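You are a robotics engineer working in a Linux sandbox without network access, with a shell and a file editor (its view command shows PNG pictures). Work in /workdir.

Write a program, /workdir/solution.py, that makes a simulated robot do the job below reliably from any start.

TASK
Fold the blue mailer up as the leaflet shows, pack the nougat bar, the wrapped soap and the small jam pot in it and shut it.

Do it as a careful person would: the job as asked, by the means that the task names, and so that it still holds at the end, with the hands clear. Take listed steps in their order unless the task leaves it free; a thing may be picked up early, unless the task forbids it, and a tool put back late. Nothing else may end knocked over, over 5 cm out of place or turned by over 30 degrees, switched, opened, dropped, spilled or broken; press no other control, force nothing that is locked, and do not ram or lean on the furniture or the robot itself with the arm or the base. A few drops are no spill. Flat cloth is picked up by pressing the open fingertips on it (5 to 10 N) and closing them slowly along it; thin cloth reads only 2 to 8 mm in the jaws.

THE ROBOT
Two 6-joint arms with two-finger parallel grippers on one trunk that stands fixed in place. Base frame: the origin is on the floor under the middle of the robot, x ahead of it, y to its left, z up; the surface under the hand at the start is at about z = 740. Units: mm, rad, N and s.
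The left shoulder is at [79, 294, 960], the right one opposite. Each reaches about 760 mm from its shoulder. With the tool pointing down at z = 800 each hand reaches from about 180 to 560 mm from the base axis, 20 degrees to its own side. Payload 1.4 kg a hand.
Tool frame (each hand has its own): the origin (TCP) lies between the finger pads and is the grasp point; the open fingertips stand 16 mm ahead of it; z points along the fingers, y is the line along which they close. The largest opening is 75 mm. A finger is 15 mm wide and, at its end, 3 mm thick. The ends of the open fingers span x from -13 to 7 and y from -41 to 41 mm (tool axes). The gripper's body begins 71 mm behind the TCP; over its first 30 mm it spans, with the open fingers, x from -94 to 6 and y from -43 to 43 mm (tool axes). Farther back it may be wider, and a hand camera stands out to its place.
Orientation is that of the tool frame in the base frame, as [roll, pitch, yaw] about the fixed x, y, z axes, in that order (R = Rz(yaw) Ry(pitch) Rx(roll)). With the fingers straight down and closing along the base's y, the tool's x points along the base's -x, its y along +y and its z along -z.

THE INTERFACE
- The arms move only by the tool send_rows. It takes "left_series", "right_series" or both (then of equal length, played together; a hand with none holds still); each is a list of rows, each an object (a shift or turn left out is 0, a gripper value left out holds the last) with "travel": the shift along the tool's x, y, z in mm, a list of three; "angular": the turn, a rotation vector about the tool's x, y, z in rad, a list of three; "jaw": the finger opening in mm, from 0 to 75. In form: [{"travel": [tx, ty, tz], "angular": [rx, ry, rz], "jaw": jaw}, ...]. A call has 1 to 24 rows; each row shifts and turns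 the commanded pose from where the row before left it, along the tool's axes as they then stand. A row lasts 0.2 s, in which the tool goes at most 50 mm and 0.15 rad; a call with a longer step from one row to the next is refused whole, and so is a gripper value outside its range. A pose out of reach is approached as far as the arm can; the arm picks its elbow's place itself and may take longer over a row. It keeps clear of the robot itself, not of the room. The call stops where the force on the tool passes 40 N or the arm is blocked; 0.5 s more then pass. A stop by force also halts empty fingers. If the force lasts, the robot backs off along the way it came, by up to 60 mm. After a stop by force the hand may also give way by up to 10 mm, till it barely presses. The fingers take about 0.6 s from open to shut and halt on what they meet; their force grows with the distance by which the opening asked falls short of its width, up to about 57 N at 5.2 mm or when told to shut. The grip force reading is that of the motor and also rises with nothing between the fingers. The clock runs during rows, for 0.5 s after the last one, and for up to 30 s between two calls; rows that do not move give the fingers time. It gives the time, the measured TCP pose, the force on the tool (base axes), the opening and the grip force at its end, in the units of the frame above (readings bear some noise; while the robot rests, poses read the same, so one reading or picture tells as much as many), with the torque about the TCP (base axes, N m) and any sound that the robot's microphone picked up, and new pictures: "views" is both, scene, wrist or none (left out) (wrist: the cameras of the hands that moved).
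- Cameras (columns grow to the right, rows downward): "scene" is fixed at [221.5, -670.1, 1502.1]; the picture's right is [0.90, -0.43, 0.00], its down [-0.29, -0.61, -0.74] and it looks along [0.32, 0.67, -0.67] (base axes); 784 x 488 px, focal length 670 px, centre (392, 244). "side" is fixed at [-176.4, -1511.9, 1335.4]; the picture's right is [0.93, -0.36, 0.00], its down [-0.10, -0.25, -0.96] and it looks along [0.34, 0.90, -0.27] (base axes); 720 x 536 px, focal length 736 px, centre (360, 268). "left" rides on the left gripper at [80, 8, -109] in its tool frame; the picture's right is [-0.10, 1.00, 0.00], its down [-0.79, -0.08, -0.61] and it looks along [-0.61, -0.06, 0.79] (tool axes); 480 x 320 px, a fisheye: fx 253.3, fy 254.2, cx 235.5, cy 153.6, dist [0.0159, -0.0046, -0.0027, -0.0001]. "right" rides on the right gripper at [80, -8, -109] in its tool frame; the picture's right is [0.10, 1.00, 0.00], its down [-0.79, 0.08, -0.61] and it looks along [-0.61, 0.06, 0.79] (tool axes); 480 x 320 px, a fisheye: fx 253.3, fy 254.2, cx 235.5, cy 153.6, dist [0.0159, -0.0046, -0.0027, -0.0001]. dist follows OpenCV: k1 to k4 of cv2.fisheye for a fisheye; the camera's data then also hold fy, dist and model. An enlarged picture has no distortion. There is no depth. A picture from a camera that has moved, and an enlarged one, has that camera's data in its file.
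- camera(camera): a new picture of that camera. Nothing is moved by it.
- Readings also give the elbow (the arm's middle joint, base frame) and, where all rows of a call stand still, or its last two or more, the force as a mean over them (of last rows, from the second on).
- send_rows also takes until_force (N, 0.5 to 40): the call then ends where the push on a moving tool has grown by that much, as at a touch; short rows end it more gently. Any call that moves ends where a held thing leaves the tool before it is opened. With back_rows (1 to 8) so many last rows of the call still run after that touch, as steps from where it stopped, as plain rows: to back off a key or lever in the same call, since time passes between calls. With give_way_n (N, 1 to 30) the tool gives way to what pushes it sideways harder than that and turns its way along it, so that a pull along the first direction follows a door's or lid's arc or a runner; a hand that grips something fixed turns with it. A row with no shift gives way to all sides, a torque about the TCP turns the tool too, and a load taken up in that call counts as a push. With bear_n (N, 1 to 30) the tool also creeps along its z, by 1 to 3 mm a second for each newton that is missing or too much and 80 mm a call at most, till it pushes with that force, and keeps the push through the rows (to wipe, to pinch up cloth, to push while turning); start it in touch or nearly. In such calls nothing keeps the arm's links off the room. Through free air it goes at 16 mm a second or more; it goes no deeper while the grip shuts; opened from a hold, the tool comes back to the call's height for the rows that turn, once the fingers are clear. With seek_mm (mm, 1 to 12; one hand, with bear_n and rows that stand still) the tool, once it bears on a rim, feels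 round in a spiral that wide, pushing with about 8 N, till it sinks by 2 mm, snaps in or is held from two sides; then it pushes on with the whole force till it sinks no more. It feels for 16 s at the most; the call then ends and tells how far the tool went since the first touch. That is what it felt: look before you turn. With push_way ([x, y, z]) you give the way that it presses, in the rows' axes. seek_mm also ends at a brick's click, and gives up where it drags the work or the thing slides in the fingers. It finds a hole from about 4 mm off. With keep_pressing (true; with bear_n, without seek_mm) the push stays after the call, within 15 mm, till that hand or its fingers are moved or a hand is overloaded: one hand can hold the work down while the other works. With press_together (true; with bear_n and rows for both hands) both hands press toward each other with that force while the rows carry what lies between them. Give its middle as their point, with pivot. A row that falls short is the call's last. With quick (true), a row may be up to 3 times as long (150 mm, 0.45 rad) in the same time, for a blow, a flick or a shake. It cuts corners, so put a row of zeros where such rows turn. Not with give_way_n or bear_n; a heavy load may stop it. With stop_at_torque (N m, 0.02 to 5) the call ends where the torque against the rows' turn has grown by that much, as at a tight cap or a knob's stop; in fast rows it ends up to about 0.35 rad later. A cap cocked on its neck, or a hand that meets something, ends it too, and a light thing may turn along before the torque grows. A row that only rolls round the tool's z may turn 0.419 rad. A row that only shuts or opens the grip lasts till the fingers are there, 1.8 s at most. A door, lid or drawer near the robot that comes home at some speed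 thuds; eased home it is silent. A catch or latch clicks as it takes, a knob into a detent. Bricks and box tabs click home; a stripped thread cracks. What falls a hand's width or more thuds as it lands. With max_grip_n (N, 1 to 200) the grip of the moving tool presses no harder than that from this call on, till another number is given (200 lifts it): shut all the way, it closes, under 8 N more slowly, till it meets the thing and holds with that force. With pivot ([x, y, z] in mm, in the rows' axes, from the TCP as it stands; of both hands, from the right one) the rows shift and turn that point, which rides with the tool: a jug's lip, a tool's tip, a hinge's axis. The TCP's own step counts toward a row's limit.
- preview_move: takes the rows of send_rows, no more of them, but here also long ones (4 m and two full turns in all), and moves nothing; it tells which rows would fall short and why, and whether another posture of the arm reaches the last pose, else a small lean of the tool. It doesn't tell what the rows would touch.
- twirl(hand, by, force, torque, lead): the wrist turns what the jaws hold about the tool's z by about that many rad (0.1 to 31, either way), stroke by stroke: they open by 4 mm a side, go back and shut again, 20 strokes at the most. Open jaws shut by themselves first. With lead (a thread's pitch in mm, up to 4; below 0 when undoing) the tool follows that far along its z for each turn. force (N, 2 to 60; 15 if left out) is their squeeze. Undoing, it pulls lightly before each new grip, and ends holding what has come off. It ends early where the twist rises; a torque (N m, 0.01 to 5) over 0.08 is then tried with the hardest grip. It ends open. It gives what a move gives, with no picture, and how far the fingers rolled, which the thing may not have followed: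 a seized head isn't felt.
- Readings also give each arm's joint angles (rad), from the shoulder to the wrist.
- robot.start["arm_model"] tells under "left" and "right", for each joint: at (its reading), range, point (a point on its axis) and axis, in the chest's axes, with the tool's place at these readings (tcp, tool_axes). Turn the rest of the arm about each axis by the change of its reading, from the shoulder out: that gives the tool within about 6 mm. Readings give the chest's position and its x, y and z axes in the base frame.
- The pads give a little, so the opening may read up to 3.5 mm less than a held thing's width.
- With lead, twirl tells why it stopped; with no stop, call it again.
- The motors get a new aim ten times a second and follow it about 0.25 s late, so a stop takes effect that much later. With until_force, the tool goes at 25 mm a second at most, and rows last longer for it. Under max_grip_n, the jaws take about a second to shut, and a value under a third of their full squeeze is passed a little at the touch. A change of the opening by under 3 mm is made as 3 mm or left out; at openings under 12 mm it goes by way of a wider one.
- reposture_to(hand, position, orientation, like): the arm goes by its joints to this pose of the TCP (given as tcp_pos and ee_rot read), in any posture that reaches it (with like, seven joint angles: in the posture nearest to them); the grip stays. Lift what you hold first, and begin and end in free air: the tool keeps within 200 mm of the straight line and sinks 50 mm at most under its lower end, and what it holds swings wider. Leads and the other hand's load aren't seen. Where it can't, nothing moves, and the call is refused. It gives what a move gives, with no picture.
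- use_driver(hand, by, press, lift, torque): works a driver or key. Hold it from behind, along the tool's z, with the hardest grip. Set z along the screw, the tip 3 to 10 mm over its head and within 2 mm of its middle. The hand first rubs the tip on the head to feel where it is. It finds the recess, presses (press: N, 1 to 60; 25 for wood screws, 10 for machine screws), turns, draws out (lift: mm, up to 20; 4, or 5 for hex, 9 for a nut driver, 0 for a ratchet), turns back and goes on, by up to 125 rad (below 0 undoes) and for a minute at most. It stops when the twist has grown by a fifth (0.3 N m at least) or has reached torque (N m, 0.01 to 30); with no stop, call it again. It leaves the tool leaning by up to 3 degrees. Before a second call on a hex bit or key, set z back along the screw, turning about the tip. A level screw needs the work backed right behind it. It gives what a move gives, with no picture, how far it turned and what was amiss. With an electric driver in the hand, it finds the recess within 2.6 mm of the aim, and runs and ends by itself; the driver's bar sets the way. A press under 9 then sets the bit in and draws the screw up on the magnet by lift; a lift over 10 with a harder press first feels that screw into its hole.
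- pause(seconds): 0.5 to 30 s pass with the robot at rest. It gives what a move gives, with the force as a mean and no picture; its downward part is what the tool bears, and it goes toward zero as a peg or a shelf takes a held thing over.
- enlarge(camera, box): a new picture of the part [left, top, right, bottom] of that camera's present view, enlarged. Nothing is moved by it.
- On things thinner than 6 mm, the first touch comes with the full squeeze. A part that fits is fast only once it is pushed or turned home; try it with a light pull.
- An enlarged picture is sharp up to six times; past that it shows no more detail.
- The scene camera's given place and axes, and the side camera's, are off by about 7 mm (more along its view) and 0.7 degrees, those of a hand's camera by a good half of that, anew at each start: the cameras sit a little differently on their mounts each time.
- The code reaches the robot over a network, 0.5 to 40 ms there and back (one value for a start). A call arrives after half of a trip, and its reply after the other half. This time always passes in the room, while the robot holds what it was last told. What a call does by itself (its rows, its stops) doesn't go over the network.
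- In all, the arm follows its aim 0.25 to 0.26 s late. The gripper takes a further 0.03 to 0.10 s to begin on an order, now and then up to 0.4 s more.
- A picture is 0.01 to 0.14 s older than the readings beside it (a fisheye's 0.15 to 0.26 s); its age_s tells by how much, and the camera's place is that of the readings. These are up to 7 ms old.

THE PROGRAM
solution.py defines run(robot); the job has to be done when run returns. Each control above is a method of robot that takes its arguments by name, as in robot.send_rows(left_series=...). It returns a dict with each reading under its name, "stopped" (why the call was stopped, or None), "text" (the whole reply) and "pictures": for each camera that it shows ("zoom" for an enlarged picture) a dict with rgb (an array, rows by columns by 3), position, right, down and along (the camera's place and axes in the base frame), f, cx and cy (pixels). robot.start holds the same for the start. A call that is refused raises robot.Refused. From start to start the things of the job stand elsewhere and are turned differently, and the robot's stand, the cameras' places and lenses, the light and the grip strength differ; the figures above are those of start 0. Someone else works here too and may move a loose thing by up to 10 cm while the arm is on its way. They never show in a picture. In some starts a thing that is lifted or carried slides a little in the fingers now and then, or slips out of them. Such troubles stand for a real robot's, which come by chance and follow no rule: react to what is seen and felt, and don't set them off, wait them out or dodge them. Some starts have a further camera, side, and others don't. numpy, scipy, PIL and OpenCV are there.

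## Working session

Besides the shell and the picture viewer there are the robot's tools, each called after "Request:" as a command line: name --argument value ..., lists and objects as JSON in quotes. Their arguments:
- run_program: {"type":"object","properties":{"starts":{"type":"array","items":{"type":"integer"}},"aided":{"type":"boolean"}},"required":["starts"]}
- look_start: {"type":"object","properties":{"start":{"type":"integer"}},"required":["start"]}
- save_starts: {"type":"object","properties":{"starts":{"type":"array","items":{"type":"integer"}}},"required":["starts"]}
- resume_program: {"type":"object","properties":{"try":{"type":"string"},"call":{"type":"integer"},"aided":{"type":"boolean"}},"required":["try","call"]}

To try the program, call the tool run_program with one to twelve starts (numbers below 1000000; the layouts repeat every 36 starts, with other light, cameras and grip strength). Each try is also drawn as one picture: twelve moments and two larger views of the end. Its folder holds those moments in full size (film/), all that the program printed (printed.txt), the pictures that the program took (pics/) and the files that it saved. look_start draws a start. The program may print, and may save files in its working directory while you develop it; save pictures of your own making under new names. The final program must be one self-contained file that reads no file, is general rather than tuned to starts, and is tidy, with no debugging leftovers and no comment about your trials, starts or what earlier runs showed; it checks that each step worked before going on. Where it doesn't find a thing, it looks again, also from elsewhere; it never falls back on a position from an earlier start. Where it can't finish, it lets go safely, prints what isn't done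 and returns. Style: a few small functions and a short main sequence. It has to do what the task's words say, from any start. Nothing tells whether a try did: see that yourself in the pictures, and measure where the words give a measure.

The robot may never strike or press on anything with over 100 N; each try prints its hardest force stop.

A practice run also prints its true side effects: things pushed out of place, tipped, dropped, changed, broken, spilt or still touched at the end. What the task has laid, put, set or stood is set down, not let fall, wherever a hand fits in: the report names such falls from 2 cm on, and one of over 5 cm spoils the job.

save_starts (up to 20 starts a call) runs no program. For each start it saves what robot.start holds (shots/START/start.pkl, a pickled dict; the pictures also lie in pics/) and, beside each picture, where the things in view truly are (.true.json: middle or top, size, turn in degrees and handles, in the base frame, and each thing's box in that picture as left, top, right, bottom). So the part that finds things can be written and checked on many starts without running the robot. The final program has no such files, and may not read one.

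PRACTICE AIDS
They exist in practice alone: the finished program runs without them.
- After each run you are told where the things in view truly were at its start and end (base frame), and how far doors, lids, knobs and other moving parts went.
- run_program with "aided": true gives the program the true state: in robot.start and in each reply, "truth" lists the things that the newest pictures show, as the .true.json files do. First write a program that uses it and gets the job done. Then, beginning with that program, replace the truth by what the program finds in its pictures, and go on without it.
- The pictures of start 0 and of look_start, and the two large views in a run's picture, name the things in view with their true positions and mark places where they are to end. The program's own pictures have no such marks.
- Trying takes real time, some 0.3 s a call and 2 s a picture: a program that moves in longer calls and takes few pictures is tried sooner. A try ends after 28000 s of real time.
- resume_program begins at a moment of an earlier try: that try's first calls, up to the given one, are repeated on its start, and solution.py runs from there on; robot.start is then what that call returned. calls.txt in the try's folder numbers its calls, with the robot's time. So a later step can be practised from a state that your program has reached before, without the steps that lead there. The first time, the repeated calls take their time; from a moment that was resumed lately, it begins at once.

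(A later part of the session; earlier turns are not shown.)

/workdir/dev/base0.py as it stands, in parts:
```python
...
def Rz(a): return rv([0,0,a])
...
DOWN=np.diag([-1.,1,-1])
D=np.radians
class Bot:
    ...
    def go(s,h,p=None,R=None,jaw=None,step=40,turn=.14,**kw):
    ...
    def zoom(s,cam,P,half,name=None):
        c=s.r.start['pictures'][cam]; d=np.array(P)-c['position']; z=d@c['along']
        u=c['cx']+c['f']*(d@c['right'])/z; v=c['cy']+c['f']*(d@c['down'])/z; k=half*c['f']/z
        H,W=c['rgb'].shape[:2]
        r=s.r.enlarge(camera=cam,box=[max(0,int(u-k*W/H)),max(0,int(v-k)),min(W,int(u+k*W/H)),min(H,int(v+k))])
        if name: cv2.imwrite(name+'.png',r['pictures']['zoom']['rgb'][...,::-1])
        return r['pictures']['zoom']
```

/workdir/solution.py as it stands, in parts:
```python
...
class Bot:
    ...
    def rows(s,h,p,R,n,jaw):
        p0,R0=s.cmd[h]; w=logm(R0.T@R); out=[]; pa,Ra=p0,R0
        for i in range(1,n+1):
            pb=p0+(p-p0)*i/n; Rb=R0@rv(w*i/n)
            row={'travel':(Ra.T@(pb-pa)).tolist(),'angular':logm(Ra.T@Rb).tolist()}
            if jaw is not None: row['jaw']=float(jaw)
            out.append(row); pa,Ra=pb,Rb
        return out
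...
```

View /workdir/tmp/a.png

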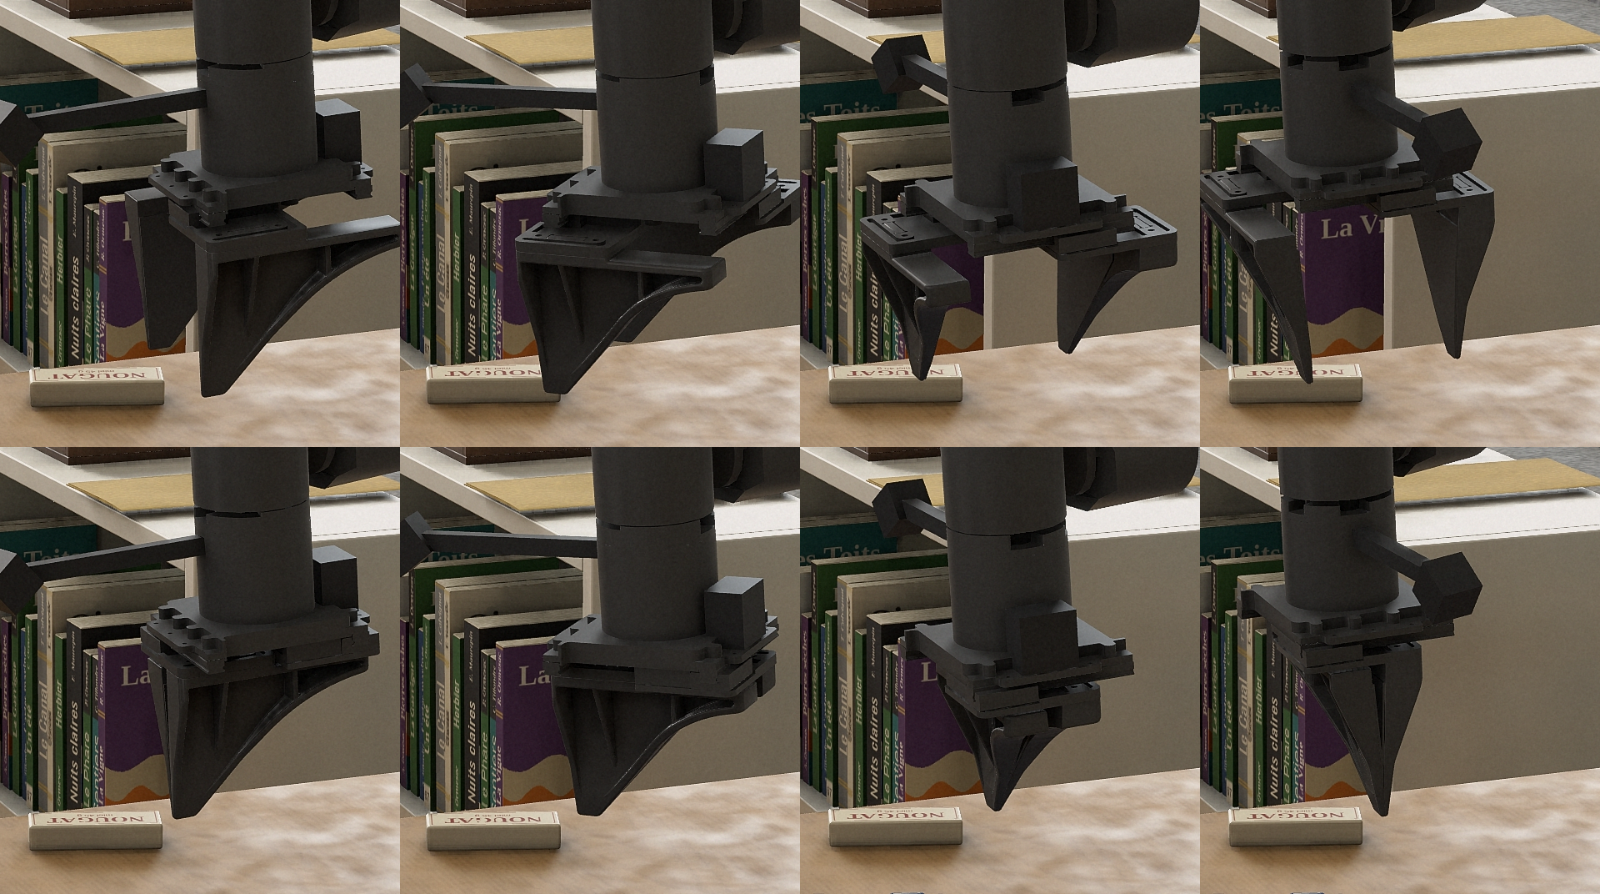

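```bash
cd /workdir; cat > tmp/rect.py <<'E'
import pickle,numpy as np,cv2
P=pickle.load(open('runs/004_start0/pics.pkl','rb'))
a=np.radians(-19); c=np.array([346,-114,742.5])
S=3.0
u,v=np.meshgrid(np.arange(-140,320,1/S),np.arange(240,-240,-1/S))
W=np.stack([c[0]+u*np.cos(a)-v*np.sin(a),c[1]+u*np.sin(a)+v*np.cos(a),0*u+c[2]],-1)
out=np.zeros(u.shape+(3,),np.uint8); best=np.full(u.shape,1e9)
for i in range(8):
    p=P['blank',i][0]; d=W-p['position']; z=d@p['along']
    x=(p['cx']+p['f']*(d@p['right'])/z).astype('f4'); y=(p['cy']+p['f']*(d@p['down'])/z).astype('f4')
    im=cv2.remap(p['rgb'][...,::-1],x-.5,y-.5,cv2.INTER_LINEAR)
    e=np.maximum(abs(x-392)/392,abs(y-244)/244); m=(e<best)&(e<.99); out[m]=im[m]; best[m]=e[m]
cv2.imwrite('tmp/a.png',np.clip(out*1.5,0,255).astype('u1'))
ims=[P['w',75][0]['rgb'],P['w',0][0]['rgb'],P['wz',75][0]['rgb'],P['wz',0][0]['rgb']]
print([i.shape for i in ims],{k:v for k,v in P['wz',0][0].items() if k!='rgb'})
cv2.imwrite('tmp/b.png',np.vstack([np.hstack(ims[:2]),np.hstack(ims[2:])])[...,::-1])
E
python3 tmp/rect.py
```

```text
[(320, 480, 3), (320, 480, 3), (480, 480, 3), (480, 480, 3)] {'position': array([ 387.7, -278.9, 1008.6]), 'right': array([-0.9958, -0.0914,  0.0069]), 'down': array([-0.0683,  0.7893,  0.6103]), 'along': array([-0.0612,  0.6072, -0.7922]), 'f': 450.5, 'cx': 229.3, 'cy': 226.1, 'age_s': 0.239}
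```

View /workdir/tmp/a.png

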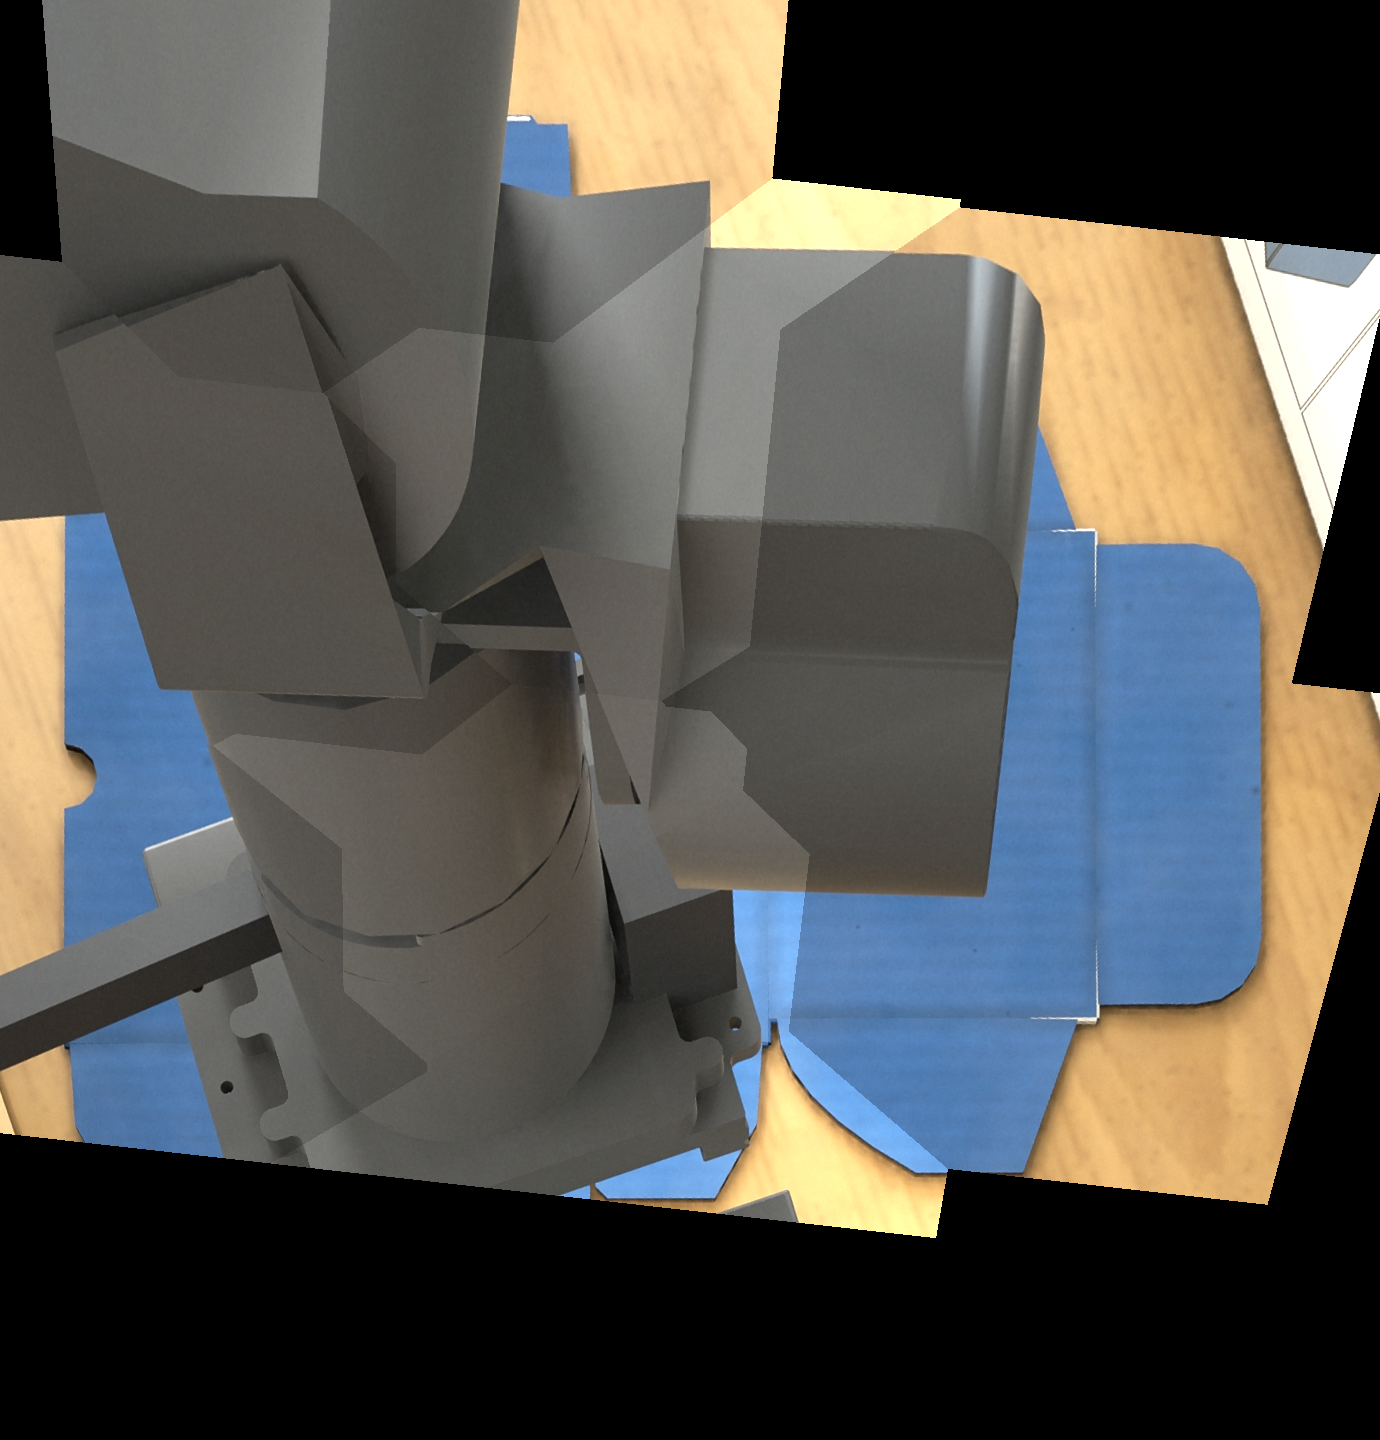

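View /workdir/tmp/b.png

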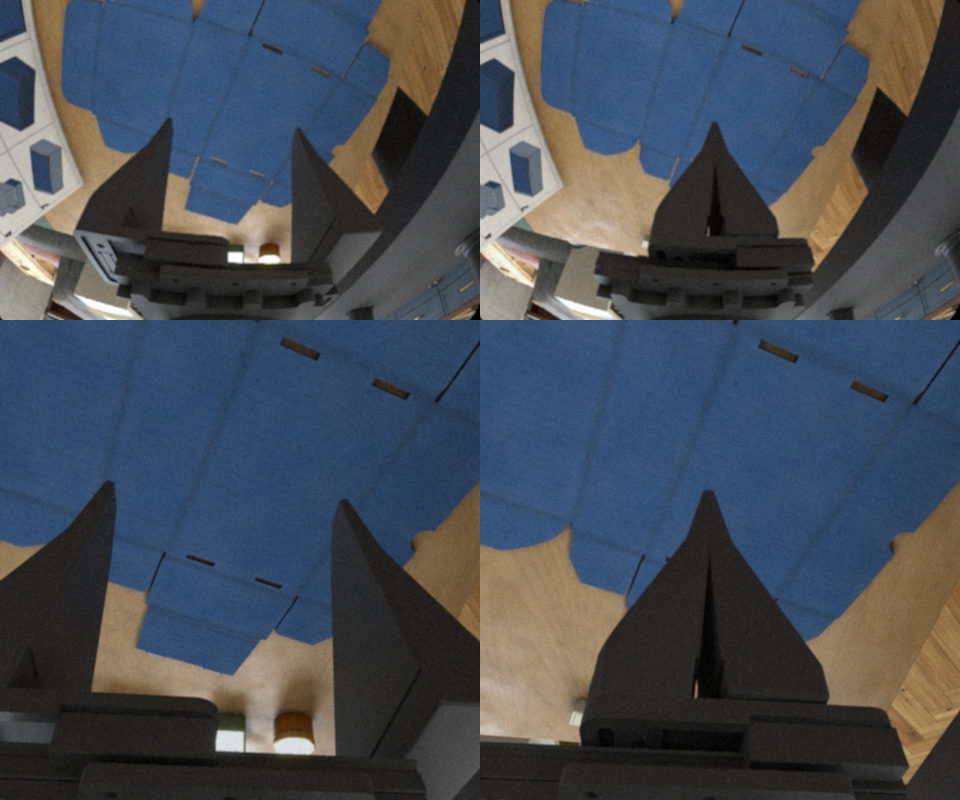

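```bash
cd /workdir; cat dev/base0.py - > solution.py <<'E'
def run(robot):
    b=Bot(robot); pics={}
    b.go('right',[280,-100,1050],DOWN)
    m=[t for t in robot.start['truth'] if t['name']=='blue mailer'][0]; R=Rz(D(m['yaw']+90))
    for i,P in enumerate([(-40,100),(80,100),(200,70),(-40,-100),(80,-100),(200,-70),(0,180),(0,-180),(-40,0),(200,0)]):
        pics['blank',i]=(b.zoom('scene',m['centre']+R@[*P,0],75),None,None)
    pics['truth']=robot.start['truth']
    pickle.dump(pics,open('pics.pkl','wb'))
E
```

```text
(no output)
```

Request:
run_program --starts '[8]' --aided true

```text
start 8: the program ran to its end; ended at 1 s after 11 calls; force stops 0; side effects: none; picture: runs/005_start8/film.png
truly, at the start (base frame, mm): blue mailer middle [456.0, -181.0, 741.0], turned -95.0 degrees; nougat bar middle [486.0, 140.0, 748.0], turned 116.0 degrees; blue mailer inside top [460.0, -181.0, 743.0], turned -95.0 degrees; wrapped soap middle [684.0, 50.0, 750.0], turned 136.0 degrees; small jam pot middle [680.0, 146.0, 755.0], turned -144.0 degrees; blue mailer front wall middle [369.0, -173.0, 741.0], turned to 0.0 degrees (shut 90.0, open 0.0); blue mailer left front ear middle [381.0, -58.0, 741.0], turned to -0.0 degrees (shut 90.0, open 0.0); blue mailer right front ear middle [359.0, -287.0, 741.0], turned to -0.0 degrees (shut 90.0, open 0.0); blue mailer left outer wall middle [468.0, -58.0, 741.0], turned to -0.0 degrees (shut 90.0, open 0.0); blue mailer right outer wall middle [444.0, -304.0, 741.0], turned to -0.0 degrees (shut 90.0, open 0.0); blue mailer left wall top middle [471.0, -24.0, 741.0], turned to 0.0 degrees (shut 90.0, open 0.0); blue mailer right wall top middle [441.0, -338.0, 741.0], turned to 0.0 degrees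 (shut 90.0, open 0.0); blue mailer left inner wall middle [474.0, 9.0, 741.0], turned to 0.0 degrees (shut 90.0, open 0.0); blue mailer back wall middle [542.0, -189.0, 741.0], turned to -0.0 degrees (shut 90.0, open 0.0); blue mailer right inner wall middle [437.0, -371.0, 741.0], turned to 0.0 degrees (shut 90.0, open 0.0); blue mailer left back ear middle [552.0, -75.0, 741.0], turned to 0.0 degrees (shut 90.0, open 0.0)
truly, at the end (base frame, mm): blue mailer middle [456.0, -181.0, 741.0], turned -95.0 degrees; nougat bar middle [486.0, 140.0, 748.0], turned 116.0 degrees; blue mailer inside top [460.0, -181.0, 743.0], turned -95.0 degrees; wrapped soap middle [684.0, 50.0, 750.0], turned 136.0 degrees; small jam pot middle [680.0, 146.0, 755.0], turned -144.0 degrees; blue mailer front wall middle [369.0, -173.0, 741.0], turned to 0.0 degrees (shut 90.0, open 0.0); blue mailer left front ear middle [381.0, -58.0, 741.0], turned to -0.0 degrees (shut 90.0, open 0.0); blue mailer right front ear middle [359.0, -287.0, 741.0], turned to -0.0 degrees (shut 90.0, open 0.0); blue mailer left outer wall middle [468.0, -58.0, 741.0], turned to -0.0 degrees (shut 90.0, open 0.0); blue mailer left wall top middle [471.0, -24.0, 741.0], turned to 0.0 degrees (shut 90.0, open 0.0); blue mailer left inner wall middle [474.0, 9.0, 741.0], turned to 0.0 degrees (shut 90.0, open 0.0); blue mailer right outer wall middle [444.0, -304.0, 741.0], turned to -0.0 degrees (shut 90.0, open 0.0); blue mailer back wall middle [542.0, -189.0, 741.0], turned to -0.0 degrees (shut 90.0, open 0.0); blue mailer right wall top middle [441.0, -338.0, 741.0], turned to 0.0 degrees (shut 90.0, open 0.0); blue mailer left back ear middle [552.0, -75.0, 741.0], turned to 0.0 degrees (shut 90.0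, open 0.0); blue mailer right inner wall middle [437.0, -371.0, 741.0], turned to 0.0 degrees (shut 90.0, open 0.0)
truly, parts that move: blue mailer front wall turns from 90 (shut) to 0 (open) degrees: 0 at the start, 0 to 0 on the way, 0 at the end; blue mailer left front ear turns from 90 (shut) to 0 (open) degrees: -0 at the start, -0 to -0 on the way, -0 at the end; blue mailer right front ear turns from 90 (shut) to 0 (open) degrees: -0 at the start, -0 to -0 on the way, -0 at the end; blue mailer left outer wall turns from 90 (shut) to 0 (open) degrees: -0 at the start, -0 to -0 on the way, -0 at the end; blue mailer right outer wall turns from 90 (shut) to 0 (open) degrees: -0 at the start, -0 to -0 on the way, -0 at the end; blue mailer left wall top turns from 90 (shut) to 0 (open) degrees: 0 at the start, 0 to 0 on the way, 0 at the end; blue mailer right wall top turns from 90 (shut) to 0 (open) degrees: 0 at the start, 0 to 0 on the way, 0 at the end; blue mailer left inner wall turns from 90 (shut) to 0 (open) degrees: 0 at the start, 0 to 0 on the way, 0 at the end
right t 1.0 cmd [ 280. -100. 1050.] err [  6.9 -17.4 -21.8] rot [ 0.5 -0.2  0.2] F [-2.8, -0.7, -1.3] q [0.59, 0.222, 0.0, 1.386, 1.527, 1.566, 0.586] None
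```

```bash
cd /workdir; cat > tmp/rect.py <<'E'
import pickle,numpy as np,cv2
P=pickle.load(open('runs/005_start8/pics.pkl','rb'))
a=np.radians(-5.6); c=np.array([456,-181,742.5])
S=3.0
u,v=np.meshgrid(np.arange(-140,320,1/S),np.arange(240,-240,-1/S))
W=np.stack([c[0]+u*np.cos(a)-v*np.sin(a),c[1]+u*np.sin(a)+v*np.cos(a),0*u+c[2]],-1)
out=np.zeros(u.shape+(3,),np.uint8); best=np.full(u.shape,1e9)
for i in range(10):
    p=P['blank',i][0]; d=W-p['position']; z=d@p['along']
    x=(p['cx']+p['f']*(d@p['right'])/z).astype('f4'); y=(p['cy']+p['f']*(d@p['down'])/z).astype('f4')
    im=cv2.remap(p['rgb'][...,::-1],x-.5,y-.5,cv2.INTER_LINEAR)
    e=np.maximum(abs(x-392)/392,abs(y-244)/244); m=(e<best)&(e<.99); out[m]=im[m]; best[m]=e[m]
cv2.imwrite('tmp/a.png',np.clip(out*1.6,0,255).astype('u1'))
E
python3 tmp/rect.py
```

```text
(no output)
```

View /workdir/tmp/a.png

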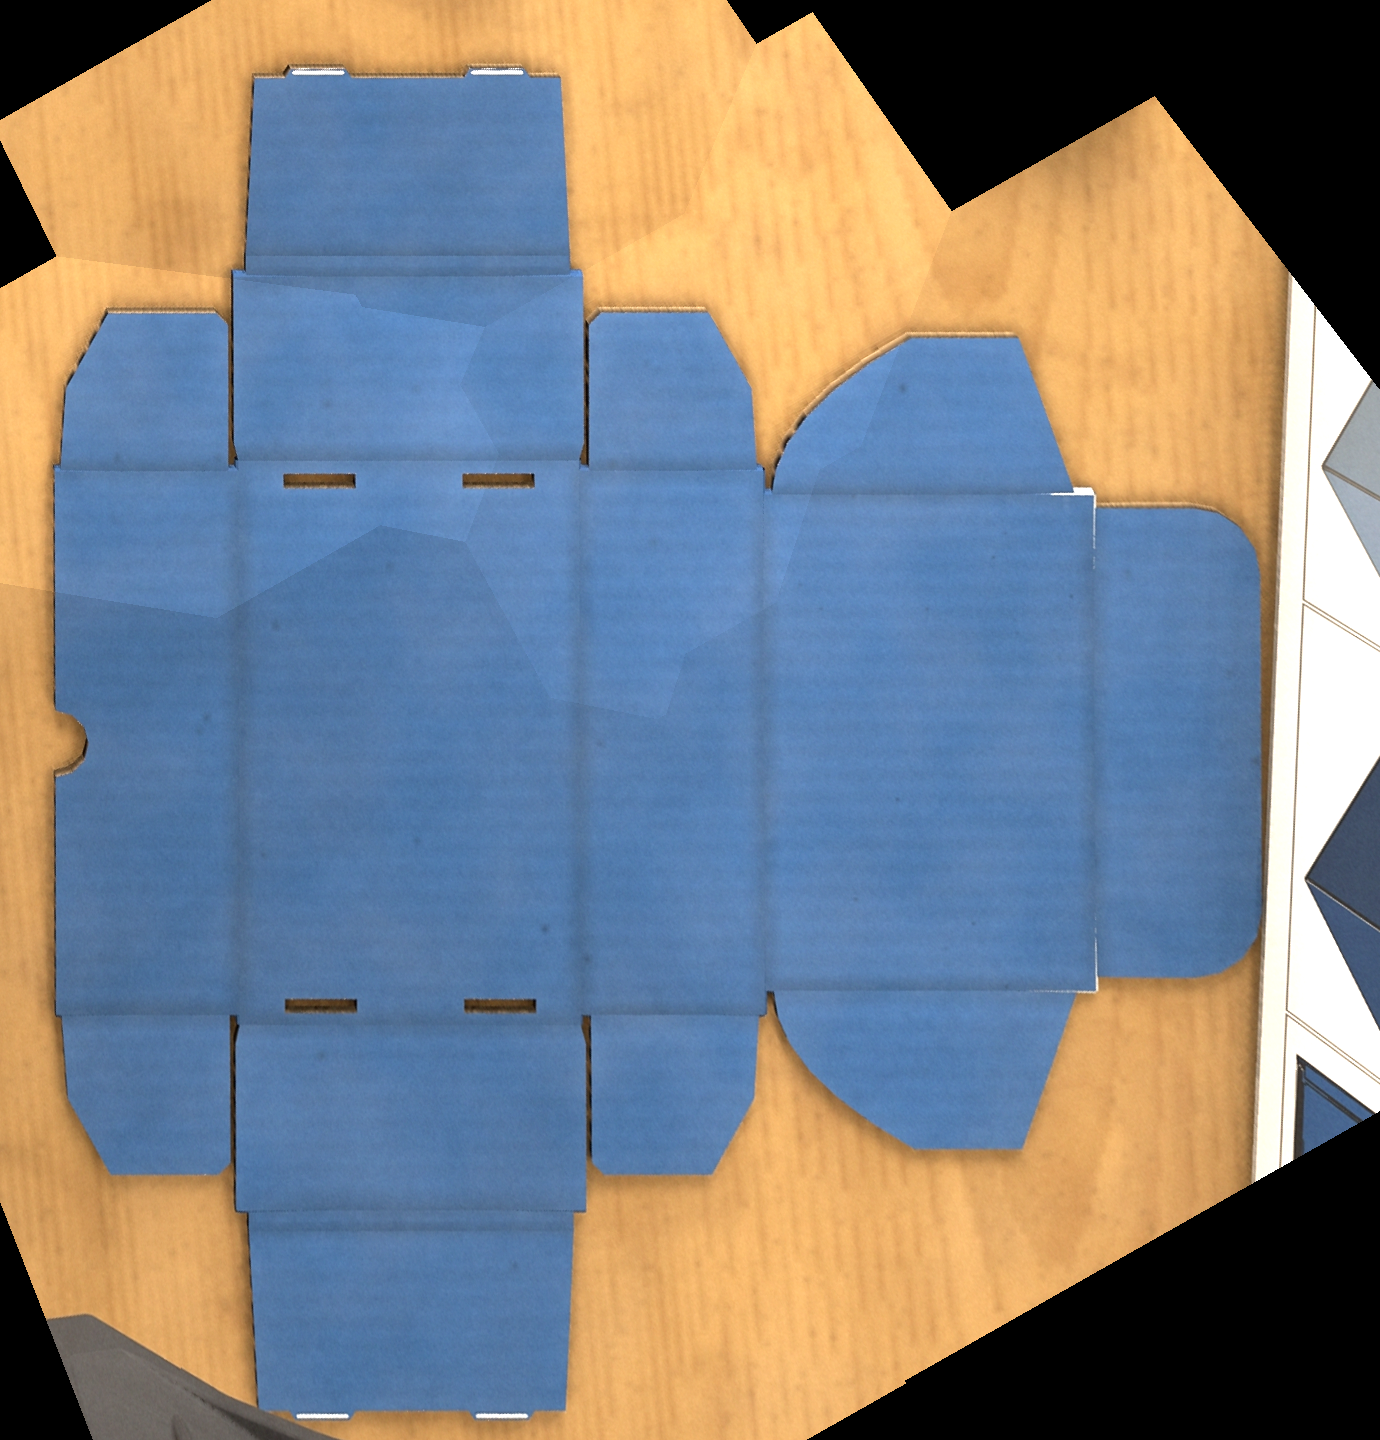

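```bash
cd /workdir
cat > dev/core.py <<'E'
import numpy as np, cv2, pickle, json
from scipy.spatial.transform import Rotation as Rot
np.set_printoptions(precision=1,suppress=True,linewidth=200)
D=np.radians; deg=np.degrees; norm=np.linalg.norm
def vec(*a): return np.array(a,float)
def unit(v): v=np.asarray(v,float); return v/norm(v)
def rv(v): return cv2.Rodrigues(np.asarray(v,float))[0]
def logm(R): return Rot.from_matrix(R).as_rotvec()
def Rz(a): return rv([0,0,a])
def Ry(a): return rv([0,a,0])
def Rx(a): return rv([a,0,0])
def T_(R=None,p=None):
    T=np.eye(4)
    if R is not None: T[:3,:3]=R
    if p is not None: T[:3,3]=p
    return T
def inv(T): return T_(T[:3,:3].T,-T[:3,:3].T@T[:3,3])
def ap(T,P): return np.asarray(P,float)@T[:3,:3].T+T[:3,3]
def about(p,w):
    R=rv(w); return T_(R,p-R@p)
DOWN=np.diag([-1.,1,-1])
TABLE=740.; TH=2.5
# name: parent, hinge point, hinge axis, outline (flat, mailer frame; z=0 is the mid-plane)
def _panels():
    P={'base':(None,None,None,[(-56.5,-93.3),(56.5,-93.3),(56.5,93.3),(-56.5,93.3)]),
       'front':('base',(-56.5,0),(0,1),[(-56.5,-91),(-56.5,91),(-117.7,91),(-117.7,10),(-111,8),(-107.5,0),(-111,-8),(-117.7,-10),(-117.7,-91)]),
       'back':('base',(56.5,0),(0,-1),[(56.5,-91),(117.7,-91),(117.7,91),(56.5,91)]),
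       'lid':('back',(117.7,0),(0,-1),[(117.7,-82),(227.5,-82),(227.5,82),(117.7,82)]),
       'tuck':('lid',(227.5,0),(0,-1),[(227.5,-78),(262,-78),(270,-76),(277,-71),(281,-64),(282.5,-57),(282.5,57),(281,64),(277,71),(270,76),(262,78),(227.5,78)])}
    for n,s in(('L',1),('R',-1)):
        m=lambda pts:[(u,s*v) for u,v in pts]
        ear=[(60.3,89.9),(115.3,89.9),(113.5,118),(100,143.3),(64,143.3),(60.3,139.5)]
        P['fear'+n]=('front',(0,s*89.9),(s,0),m([(-u,v) for u,v in ear]))
        P['bear'+n]=('back',(0,s*89.9),(s,0),m(ear))
        P['outer'+n]=('base',(0,s*93.3),(s,0),m([(-56.5,93.3),(56.5,93.3),(58,98),(58,154.3),(-58,154.3),(-58,98)]))
        P['top'+n]=('outer'+n,(0,s*154.3),(s,0),m([(-54,154.3),(54,154.3),(54,161.1),(-54,161.1)]))
        P['inner'+n]=('top'+n,(0,s*161.1),(s,0),m([(-54,161.1),(54,161.1),(51,221.3),(-51,221.3)]))
        P['wing'+n]=('lid',(0,s*82),(s,0),m([(121,82),(221,82),(202.5,135),(167,135),(147,122.5),(132,108.5),(124,96)]))
    return P
PANELS=_panels()
def frames(ang):
    F={'base':np.eye(4)}
    for n,(par,p,a,_) in PANELS.items():
        if par: F[n]=F[par]@about(vec(*p,0),vec(*a,0)*D(ang.get(n,0)))
    return F
def box_T(x,y,yaw): return T_(Rz(yaw),[x,y,TABLE+TH/2])
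def cam_T(c): return T_(np.stack([c['right'],c['down'],c['along']],1),c['position'])
def project(c,Pc):
    x,y,z=Pc[...,0],Pc[...,1],Pc[...,2]
    if c.get('model')=='fisheye':
        r=np.maximum(np.hypot(x,y),1e-9); t=np.arctan2(r,z); k=c['dist']; t2=t*t
        s=t*(1+t2*(k[0]+t2*(k[1]+t2*(k[2]+t2*k[3]))))/r
    else: s=1/np.maximum(z,1e-3)
    return np.stack([c['cx']+c['f']*x*s,c['cy']+c.get('fy',c['f'])*y*s],-1)
def sample(im,uv):
    uv=np.asarray(uv,'f4')-.5
    return cv2.remap(im,uv[...,0],uv[...,1],cv2.INTER_LINEAR,borderMode=cv2.BORDER_REPLICATE)
def inside(poly,P):
    poly=np.asarray(poly,float); a=poly; b=np.roll(poly,-1,0); x=P[:,0,None]; y=P[:,1,None]
    c=((a[:,1]>y)!=(b[:,1]>y))&(x<(b[:,0]-a[:,0])*(y-a[:,1])/(b[:,1]-a[:,1]+1e-12)+a[:,0])
    return c.sum(1)%2==1
def outline(step=5):
    out=[]
    for n,(_,_,_,poly) in PANELS.items():
        poly=np.array(poly,float)
        for a,b in zip(poly,np.roll(poly,-1,0)):
            L=norm(b-a); k=int(L//step)
            if k<1: continue
            t=(b-a)/L; nn=vec(t[1],-t[0]); P=a+(b-a)*((np.arange(k)+.5)/k)[:,None]
            if inside(poly,P[:1]+nn*.3)[0]: nn=-nn
            free=np.ones(k,bool)
            for m,(_,_,_,q) in PANELS.items():
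                for dd in(1,6): free&=~inside(q,P+nn*dd)
            out+=[(n,*p,*nn) for p in P[free]]
    return [o[0] for o in out],np.array([o[1:3] for o in out]),np.array([o[3:] for o in out])
class Kin:
    def __init__(s,start,h):
        m=start['arm_model'][h]; i=[0,1,3,4,5,6]; o=np.array(start['chest position'])
        s.q0=np.array(m['at'])[i]; s.lim=np.array(m['range'])[i]; s.pt=np.array(m['point'])[i]+o
        s.ax=np.array([unit(a) for a in np.array(m['axis'])[i]])
        s.T0=T_(Rot.from_matrix(np.array(m['tool_axes']).T).as_matrix(),np.array(m['tcp'])+o)
    def fk(s,q,full=False):
        T=np.eye(4); P=[];A=[]
        for i in range(6):
            P.append(ap(T,s.pt[i])); A.append(T[:3,:3]@s.ax[i]); T=T@about(s.pt[i],s.ax[i]*(q[i]-s.q0[i]))
        T=T@s.T0
        return (T,np.array(P),np.array(A)) if full else T
    def ik(s,T,q):
        q=np.array(q,float)
        for _ in range(40):
            F,P,A=s.fk(q,True); e=np.r_[T[:3,3]-F[:3,3],200*logm(T[:3,:3]@F[:3,:3].T)]
            if norm(e)<.05: break
            J=np.vstack([np.cross(A,F[:3,3]-P).T,200*A.T])
            dq=np.linalg.solve(J.T@J+25*np.eye(6),J.T@e)
            q=np.clip(q+dq*min(1,.5/max(abs(dq).max(),1e-9)),s.lim[:,0],s.lim[:,1])
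        return q,norm(e)
def joints(r,h): return np.array(r[h+'_joint angles'])[[0,1,3,4,5,6]]
def read_T(r,h): return T_(Rot.from_euler('xyz',r[h+'_ee_rot']).as_matrix(),r[h+'_tcp_pos'])
E
cat > dev/bot0.py <<'E'
LOG=open('log.txt','w')
def log(*a): print(*a,file=LOG,flush=True)
class Bot:
    def __init__(s,robot):
        s.r=robot; s.last=robot.start
        s.cmd={h:read_T(s.last,h) for h in('left','right')}
    def go(s,h,T=None,jaw=None,step=40,turn=.14,**kw):
        A=s.cmd[h]; T=A if T is None else T; w=logm(A[:3,:3].T@T[:3,:3]); d=T[:3,3]-A[:3,3]
        n=max(1,int(np.ceil(max(norm(d)/step,norm(w)/turn)))); rows=[]; B=A
        for i in range(1,n+1):
            C=T_(A[:3,:3]@rv(w*i/n),A[:3,3]+d*i/n); E=inv(B)@C; B=C
            rows.append({'travel':E[:3,3].tolist(),'angular':logm(E[:3,:3]).tolist(),**({} if jaw is None else {'jaw':float(jaw)})})
        for i in range(0,n,24):
            s.last=s.r.send_rows(**{h+'_series':rows[i:i+24]},**kw)
            if s.last['stopped']: break
        s.cmd[h]=T; M=read_T(s.last,h)
        log(h,s.last['clock'],'cmd',T[:3,3],'err',M[:3,3]-T[:3,3],deg(logm(M[:3,:3]@T[:3,:3].T)),'F',s.last[h+'_contact_force'],s.last['stopped'])
        return s.last
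E
cat dev/core.py dev/bot0.py - > solution.py <<'E'
def run(robot):
    b=Bot(robot); data=[]; rng=np.random.default_rng(1)
    m=[t for t in robot.start['truth'] if t['name']=='blue mailer'][0]; c=np.array(m['centre'])
    for h,sg in(('right',-1),('left',1)):
        o='left' if h=='right' else 'right'
        b.go(o,T_(DOWN,[280,-sg*380,960]))
        K=Kin(robot.start,h); n=0; q=joints(b.last,h)
        while n<18:
            p=c+[rng.uniform(-80,80),rng.uniform(-120,120),rng.uniform(70,200)]
            az=np.arctan2(p[1]-sg*300,p[0]-60)
            R=Rz(az)@Ry(-D(rng.uniform(-15,45)))@Rx(D(rng.uniform(-25,25)))@Rz(D(rng.uniform(-90,90)))@DOWN
            T=T_(R,p); q1,e=K.ik(T,q)
            if e>1 or (q1<K.lim[:,0]+.15).any() or (q1>K.lim[:,1]-.15).any(): continue
            cp=ap(T,[80,0,-109]); al=R@[-.61,0,.79]; hit=cp+al*(cp[2]-740)/-al[2]
            if al[2]>-.6 or norm(hit-c-[50,0,0])>140 or cp[2]<900: continue
            q=q1; b.go(h,T); r=b.go(h,views='wrist'); n+=1
            data.append((h,{k:v for k,v in r.items() if k!='text'}))
        b.go(h,T_(DOWN,[330,sg*200,960]))
    pickle.dump((robot.start,data),open('data.pkl','wb'))
E
```

```text
(no output)
```

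Request:
run_program --starts '[1,14,25]' --aided true

```text
start 1: the program ran to its end; ended at 128 s after 76 calls; force stops 0; side effects: none; picture: runs/006_start1/film.png
truly, at the start (base frame, mm): blue mailer middle [357.0, -116.0, 741.0], turned -90.0 degrees; nougat bar middle [606.0, 113.0, 748.0], turned 103.0 degrees; blue mailer inside top [361.0, -116.0, 743.0], turned -90.0 degrees; wrapped soap middle [484.0, 109.0, 750.0], turned -23.0 degrees; small jam pot middle [332.0, 160.0, 755.0], turned -97.0 degrees; blue mailer front wall middle [270.0, -116.0, 741.0], turned to 0.0 degrees (shut 90.0, open 0.0); blue mailer right front ear middle [271.0, -231.0, 741.0], turned to -0.0 degrees (shut 90.0, open 0.0); blue mailer right outer wall middle [356.0, -240.0, 741.0], turned to -0.0 degrees (shut 90.0, open 0.0); blue mailer left front ear middle [272.0, -1.0, 741.0], turned to -0.0 degrees (shut 90.0, open 0.0); blue mailer back wall middle [444.0, -117.0, 741.0], turned to -0.0 degrees (shut 90.0, open 0.0); blue mailer left outer wall middle [358.0, 8.0, 741.0], turned to -0.0 degrees (shut 90.0, open 0.0); blue mailer right wall top middle [356.0, -274.0, 741.0], turned to 0.0 degrees (shut 90.0, open 0.0); blue mailer right back ear middle [442.0, -232.0, 741.0], turned to 0.0 degrees (shut 90.0, open 0.0); blue mailer left wall top middle [358.0, 42.0, 741.0], turned to 0.0 degrees (shut 90.0, open 0.0); blue mailer right inner wall middle [356.0, -307.0, 741.0], turned to 0.0 degrees (shut 90.0, open 0.0); blue mailer left back ear middle [443.0, -2.0, 741.0], turned to 0.0 degrees (shut 90.0, open 0.0)
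truly, at the end (base frame, mm): blue mailer middle [357.0, -116.0, 741.0], turned -90.0 degrees; nougat bar middle [606.0, 113.0, 748.0], turned 103.0 degrees; blue mailer inside top [361.0, -116.0, 743.0], turned -90.0 degrees; wrapped soap middle [484.0, 109.0, 750.0], turned -23.0 degrees; small jam pot middle [332.0, 160.0, 755.0], turned -97.0 degrees; blue mailer right inner wall middle [356.0, -307.0, 741.0], turned to 0.0 degrees (shut 90.0, open 0.0); blue mailer left inner wall middle [358.0, 75.0, 741.0], turned to 0.0 degrees (shut 90.0, open 0.0); blue mailer right wall top middle [356.0, -274.0, 741.0], turned to 0.0 degrees (shut 90.0, open 0.0); blue mailer right front ear middle [271.0, -231.0, 741.0], turned to -0.0 degrees (shut 90.0, open 0.0); blue mailer left wall top middle [358.0, 42.0, 741.0], turned to 0.0 degrees (shut 90.0, open 0.0); blue mailer right outer wall middle [356.0, -240.0, 741.0], turned to -0.0 degrees (shut 90.0, open 0.0); blue mailer left outer wall middle [358.0, 8.0, 741.0], turned to -0.0 degrees (shut 90.0, open 0.0); blue mailer left front ear middle [272.0, -1.0, 741.0], turned to -0.0 degrees (shut 90.0, open 0.0); blue mailer right back ear middle [442.0, -232.0, 741.0], turned to 0.0 degrees (shut 90.0, open 0.0); blue mailer left back ear middle [443.0, -2.0, 741.0], turned to 0.0 degrees (shut 90.0, open 0.0); blue mailer front wall middle [270.0, -116.0, 741.0], turned to 0.0 degrees (shut 90.0, open 0.0)
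truly, parts that move: blue mailer front wall turns from 90 (shut) to 0 (open) degrees: 0 at the start, 0 to 0 on the way, 0 at the end; blue mailer right front ear turns from 90 (shut) to 0 (open) degrees: -0 at the start, -0 to -0 on the way, -0 at the end; blue mailer right outer wall turns from 90 (shut) to 0 (open) degrees: -0 at the start, -0 to -0 on the way, -0 at the end; blue mailer left front ear turns from 90 (shut) to 0 (open) degrees: -0 at the start, -0 to -0 on the way, -0 at the end; blue mailer back wall turns from 90 (shut) to 0 (open) degrees: -0 at the start, -0 to -0 on the way, -0 at the end; blue mailer left outer wall turns from 90 (shut) to 0 (open) degrees: -0 at the start, -0 to -0 on the way, -0 at the end; blue mailer right wall top turns from 90 (shut) to 0 (open) degrees: 0 at the start, 0 to 0 on the way, 0 at the end; blue mailer right back ear turns from 90 (shut) to 0 (open) degrees: 0 at the start, 0 to 0 on the way, 0 at the end

start 14: the program ran to its end; ended at 126 s after 76 calls; force stops 0; side effects: none; picture: runs/006_start14/film.png
truly, at the start (base frame, mm): blue mailer middle [340.0, -13.0, 741.0], turned -85.0 degrees; nougat bar middle [656.0, 179.0, 748.0], turned 156.0 degrees; blue mailer inside top [344.0, -12.0, 743.0], turned -85.0 degrees; wrapped soap middle [426.0, 208.0, 750.0], turned -96.0 degrees; small jam pot middle [552.0, 200.0, 755.0], turned -74.0 degrees; blue mailer front wall middle [253.0, -20.0, 741.0], turned to 0.0 degrees (shut 90.0, open 0.0); blue mailer right front ear middle [264.0, -134.0, 741.0], turned to -0.0 degrees (shut 90.0, open 0.0); blue mailer left inner wall middle [324.0, 178.0, 741.0], turned to 0.0 degrees (shut 90.0, open 0.0); blue mailer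 left wall top middle [327.0, 145.0, 741.0], turned to 0.0 degrees (shut 90.0, open 0.0); blue mailer left outer wall middle [330.0, 111.0, 741.0], turned to -0.0 degrees (shut 90.0, open 0.0); blue mailer right outer wall middle [350.0, -136.0, 741.0], turned to -0.0 degrees (shut 90.0, open 0.0); blue mailer left front ear middle [245.0, 95.0, 741.0], turned to -0.0 degrees (shut 90.0, open 0.0); blue mailer right wall top middle [352.0, -170.0, 741.0], turned to 0.0 degrees (shut 90.0, open 0.0); blue mailer left back ear middle [416.0, 109.0, 741.0], turned to 0.0 degrees (shut 90.0, open 0.0); blue mailer back wall middle [427.0, -6.0, 741.0], turned to -0.0 degrees (shut 90.0, open 0.0); blue mailer right inner wall middle [355.0, -203.0, 741.0], turned to 0.0 degrees (shut 90.0, open 0.0)
truly, at the end (base frame, mm): blue mailer middle [340.0, -13.0, 741.0], turned -85.0 degrees; nougat bar middle [656.0, 179.0, 748.0], turned 156.0 degrees; blue mailer inside top [344.0, -12.0, 743.0], turned -85.0 degrees; wrapped soap middle [426.0, 208.0, 750.0], turned -96.0 degrees; small jam pot middle [552.0, 200.0, 755.0], turned -74.0 degrees; blue mailer left inner wall middle [324.0, 178.0, 741.0], turned to 0.0 degrees (shut 90.0, open 0.0); blue mailer left wall top middle [327.0, 145.0, 741.0], turned to 0.0 degrees (shut 90.0, open 0.0); blue mailer left outer wall middle [330.0, 111.0, 741.0], turned to -0.0 degrees (shut 90.0, open 0.0); blue mailer left back ear middle [416.0, 109.0, 741.0], turned to 0.0 degrees (shut 90.0, open 0.0); blue mailer left front ear middle [245.0, 95.0, 741.0], turned to -0.0 degrees (shut 90.0, open 0.0); blue mailer left lid wing middle [504.0, 106.0, 741.0], turned to 0.0 degrees (shut 90.0, open 0.0); blue mailer right inner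 wall middle [355.0, -203.0, 741.0], turned to 0.0 degrees (shut 90.0, open 0.0); blue mailer right wall top middle [352.0, -170.0, 741.0], turned to 0.0 degrees (shut 90.0, open 0.0); blue mailer back wall middle [427.0, -6.0, 741.0], turned to -0.0 degrees (shut 90.0, open 0.0); blue mailer front wall middle [253.0, -20.0, 741.0], turned to 0.0 degrees (shut 90.0, open 0.0); blue mailer right front ear middle [264.0, -134.0, 741.0], turned to -0.0 degrees (shut 90.0, open 0.0)
truly, parts that move: blue mailer front wall turns from 90 (shut) to 0 (open) degrees: 0 at the start, 0 to 0 on the way, 0 at the end; blue mailer right front ear turns from 90 (shut) to 0 (open) degrees: -0 at the start, -0 to -0 on the way, -0 at the end; blue mailer left inner wall turns from 90 (shut) to 0 (open) degrees: 0 at the start, 0 to 0 on the way, 0 at the end; blue mailer left wall top turns from 90 (shut) to 0 (open) degrees: 0 at the start, 0 to 0 on the way, 0 at the end; blue mailer left outer wall turns from 90 (shut) to 0 (open) degrees: -0 at the start, -0 to -0 on the way, -0 at the end; blue mailer right outer wall turns from 90 (shut) to 0 (open) degrees: -0 at the start, -0 to -0 on the way, -0 at the end; blue mailer left front ear turns from 90 (shut) to 0 (open) degrees: -0 at the start, -0 to -0 on the way, -0 at the end; blue mailer right wall top turns from 90 (shut) to 0 (open) degrees: 0 at the start, 0 to 0 on the way, 0 at the end

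start 25: the program ran to its end; ended at 127 s after 76 calls; force stops 0; side effects: none; picture: runs/006_start25/film.png
truly, at the start (base frame, mm): blue mailer middle [378.0, -53.0, 741.0], turned -72.0 degrees; nougat bar middle [436.0, 246.0, 748.0], turned -145.0 degrees; blue mailer inside top [382.0, -51.0, 743.0], turned -72.0 degrees; wrapped soap middle [343.0, 228.0, 750.0], turned -178.0 degrees; small jam pot middle [263.0, 235.0, 755.0], turned 93.0 degrees; blue mailer front wall middle [295.0, -79.0, 741.0], turned to 0.0 degrees (shut 90.0, open 0.0); blue mailer left inner wall middle [320.0, 129.0, 741.0], turned to 0.0 degrees (shut 90.0, open 0.0); blue mailer left front ear middle [261.0, 31.0, 741.0], turned to -0.0 degrees (shut 90.0, open 0.0); blue mailer left wall top middle [330.0, 98.0, 741.0], turned to 0.0 degrees (shut 90.0, open 0.0); blue mailer right front ear middle [331.0, -188.0, 741.0], turned to -0.0 degrees (shut 90.0, open 0.0); blue mailer left outer wall middle [340.0, 65.0, 741.0], turned to -0.0 degrees (shut 90.0, open 0.0); blue mailer left back ear middle [424.0, 83.0, 741.0], turned to 0.0 degrees (shut 90.0, open 0.0); blue mailer right outer wall middle [416.0, -171.0, 741.0], turned to -0.0 degrees (shut 90.0, open 0.0); blue mailer back wall middle [461.0, -26.0, 741.0], turned to -0.0 degrees (shut 90.0, open 0.0); blue mailer right wall top middle [426.0, -203.0, 741.0], turned to 0.0 degrees (shut 90.0, open 0.0); blue mailer left lid wing middle [511.0, 100.0, 741.0], turned to 0.0 degrees (shut 90.0, open 0.0)
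truly, at the end (base frame, mm): blue mailer middle [378.0, -53.0, 741.0], turned -72.0 degrees; nougat bar middle [436.0, 246.0, 748.0], turned -145.0 degrees; blue mailer inside top [382.0, -51.0, 743.0], turned -72.0 degrees; wrapped soap middle [343.0, 228.0, 750.0], turned -178.0 degrees; small jam pot middle [263.0, 235.0, 755.0], turned 93.0 degrees; blue mailer left inner wall middle [320.0, 129.0, 741.0], turned to 0.0 degrees (shut 90.0, open 0.0); blue mailer left wall top middle [330.0, 98.0, 741.0], turned to 0.0 degrees (shut 90.0, open 0.0); blue mailer left outer wall middle [340.0, 65.0, 741.0], turned to -0.0 degrees (shut 90.0, open 0.0); blue mailer left back ear middle [424.0, 83.0, 741.0], turned to 0.0 degrees (shut 90.0, open 0.0); blue mailer left front ear middle [261.0, 31.0, 741.0], turned to -0.0 degrees (shut 90.0, open 0.0); blue mailer right front ear middle [331.0, -188.0, 741.0], turned to -0.0 degrees (shut 90.0, open 0.0); blue mailer left lid wing middle [511.0, 100.0, 741.0], turned to 0.0 degrees (shut 90.0, open 0.0); blue mailer right inner wall middle [436.0, -235.0, 741.0], turned to 0.0 degrees (shut 90.0, open 0.0); blue mailer right wall top middle [426.0, -203.0, 741.0], turned to 0.0 degrees (shut 90.0, open 0.0); blue mailer right outer wall middle [416.0, -171.0, 741.0], turned to -0.0 degrees (shut 90.0, open 0.0); blue mailer back wall middle [461.0, -26.0, 741.0], turned to -0.0 degrees (shut 90.0, open 0.0)
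truly, parts that move: blue mailer front wall turns from 90 (shut) to 0 (open) degrees: 0 at the start, 0 to 0 on the way, 0 at the end; blue mailer left inner wall turns from 90 (shut) to 0 (open) degrees: 0 at the start, 0 to 0 on the way, 0 at the end; blue mailer left front ear turns from 90 (shut) to 0 (open) degrees: -0 at the start, -0 to -0 on the way, -0 at the end; blue mailer left wall top turns from 90 (shut) to 0 (open) degrees: 0 at the start, 0 to 0 on the way, 0 at the end; blue mailer right front ear turns from 90 (shut) to 0 (open) degrees: -0 at the start, -0 to -0 on the way, -0 at the end; blue mailer left outer wall turns from 90 (shut) to 0 (open) degrees: -0 at the start, -0 to -0 on the way, -0 at the end; blue mailer left back ear turns from 90 (shut) to 0 (open) degrees: 0 at the start, 0 to 0 on the way, 0 at the end; blue mailer right outer wall turns from 90 (shut) to 0 (open) degrees: -0 at the start, -0 to -0 on the way, -0 at the end
```

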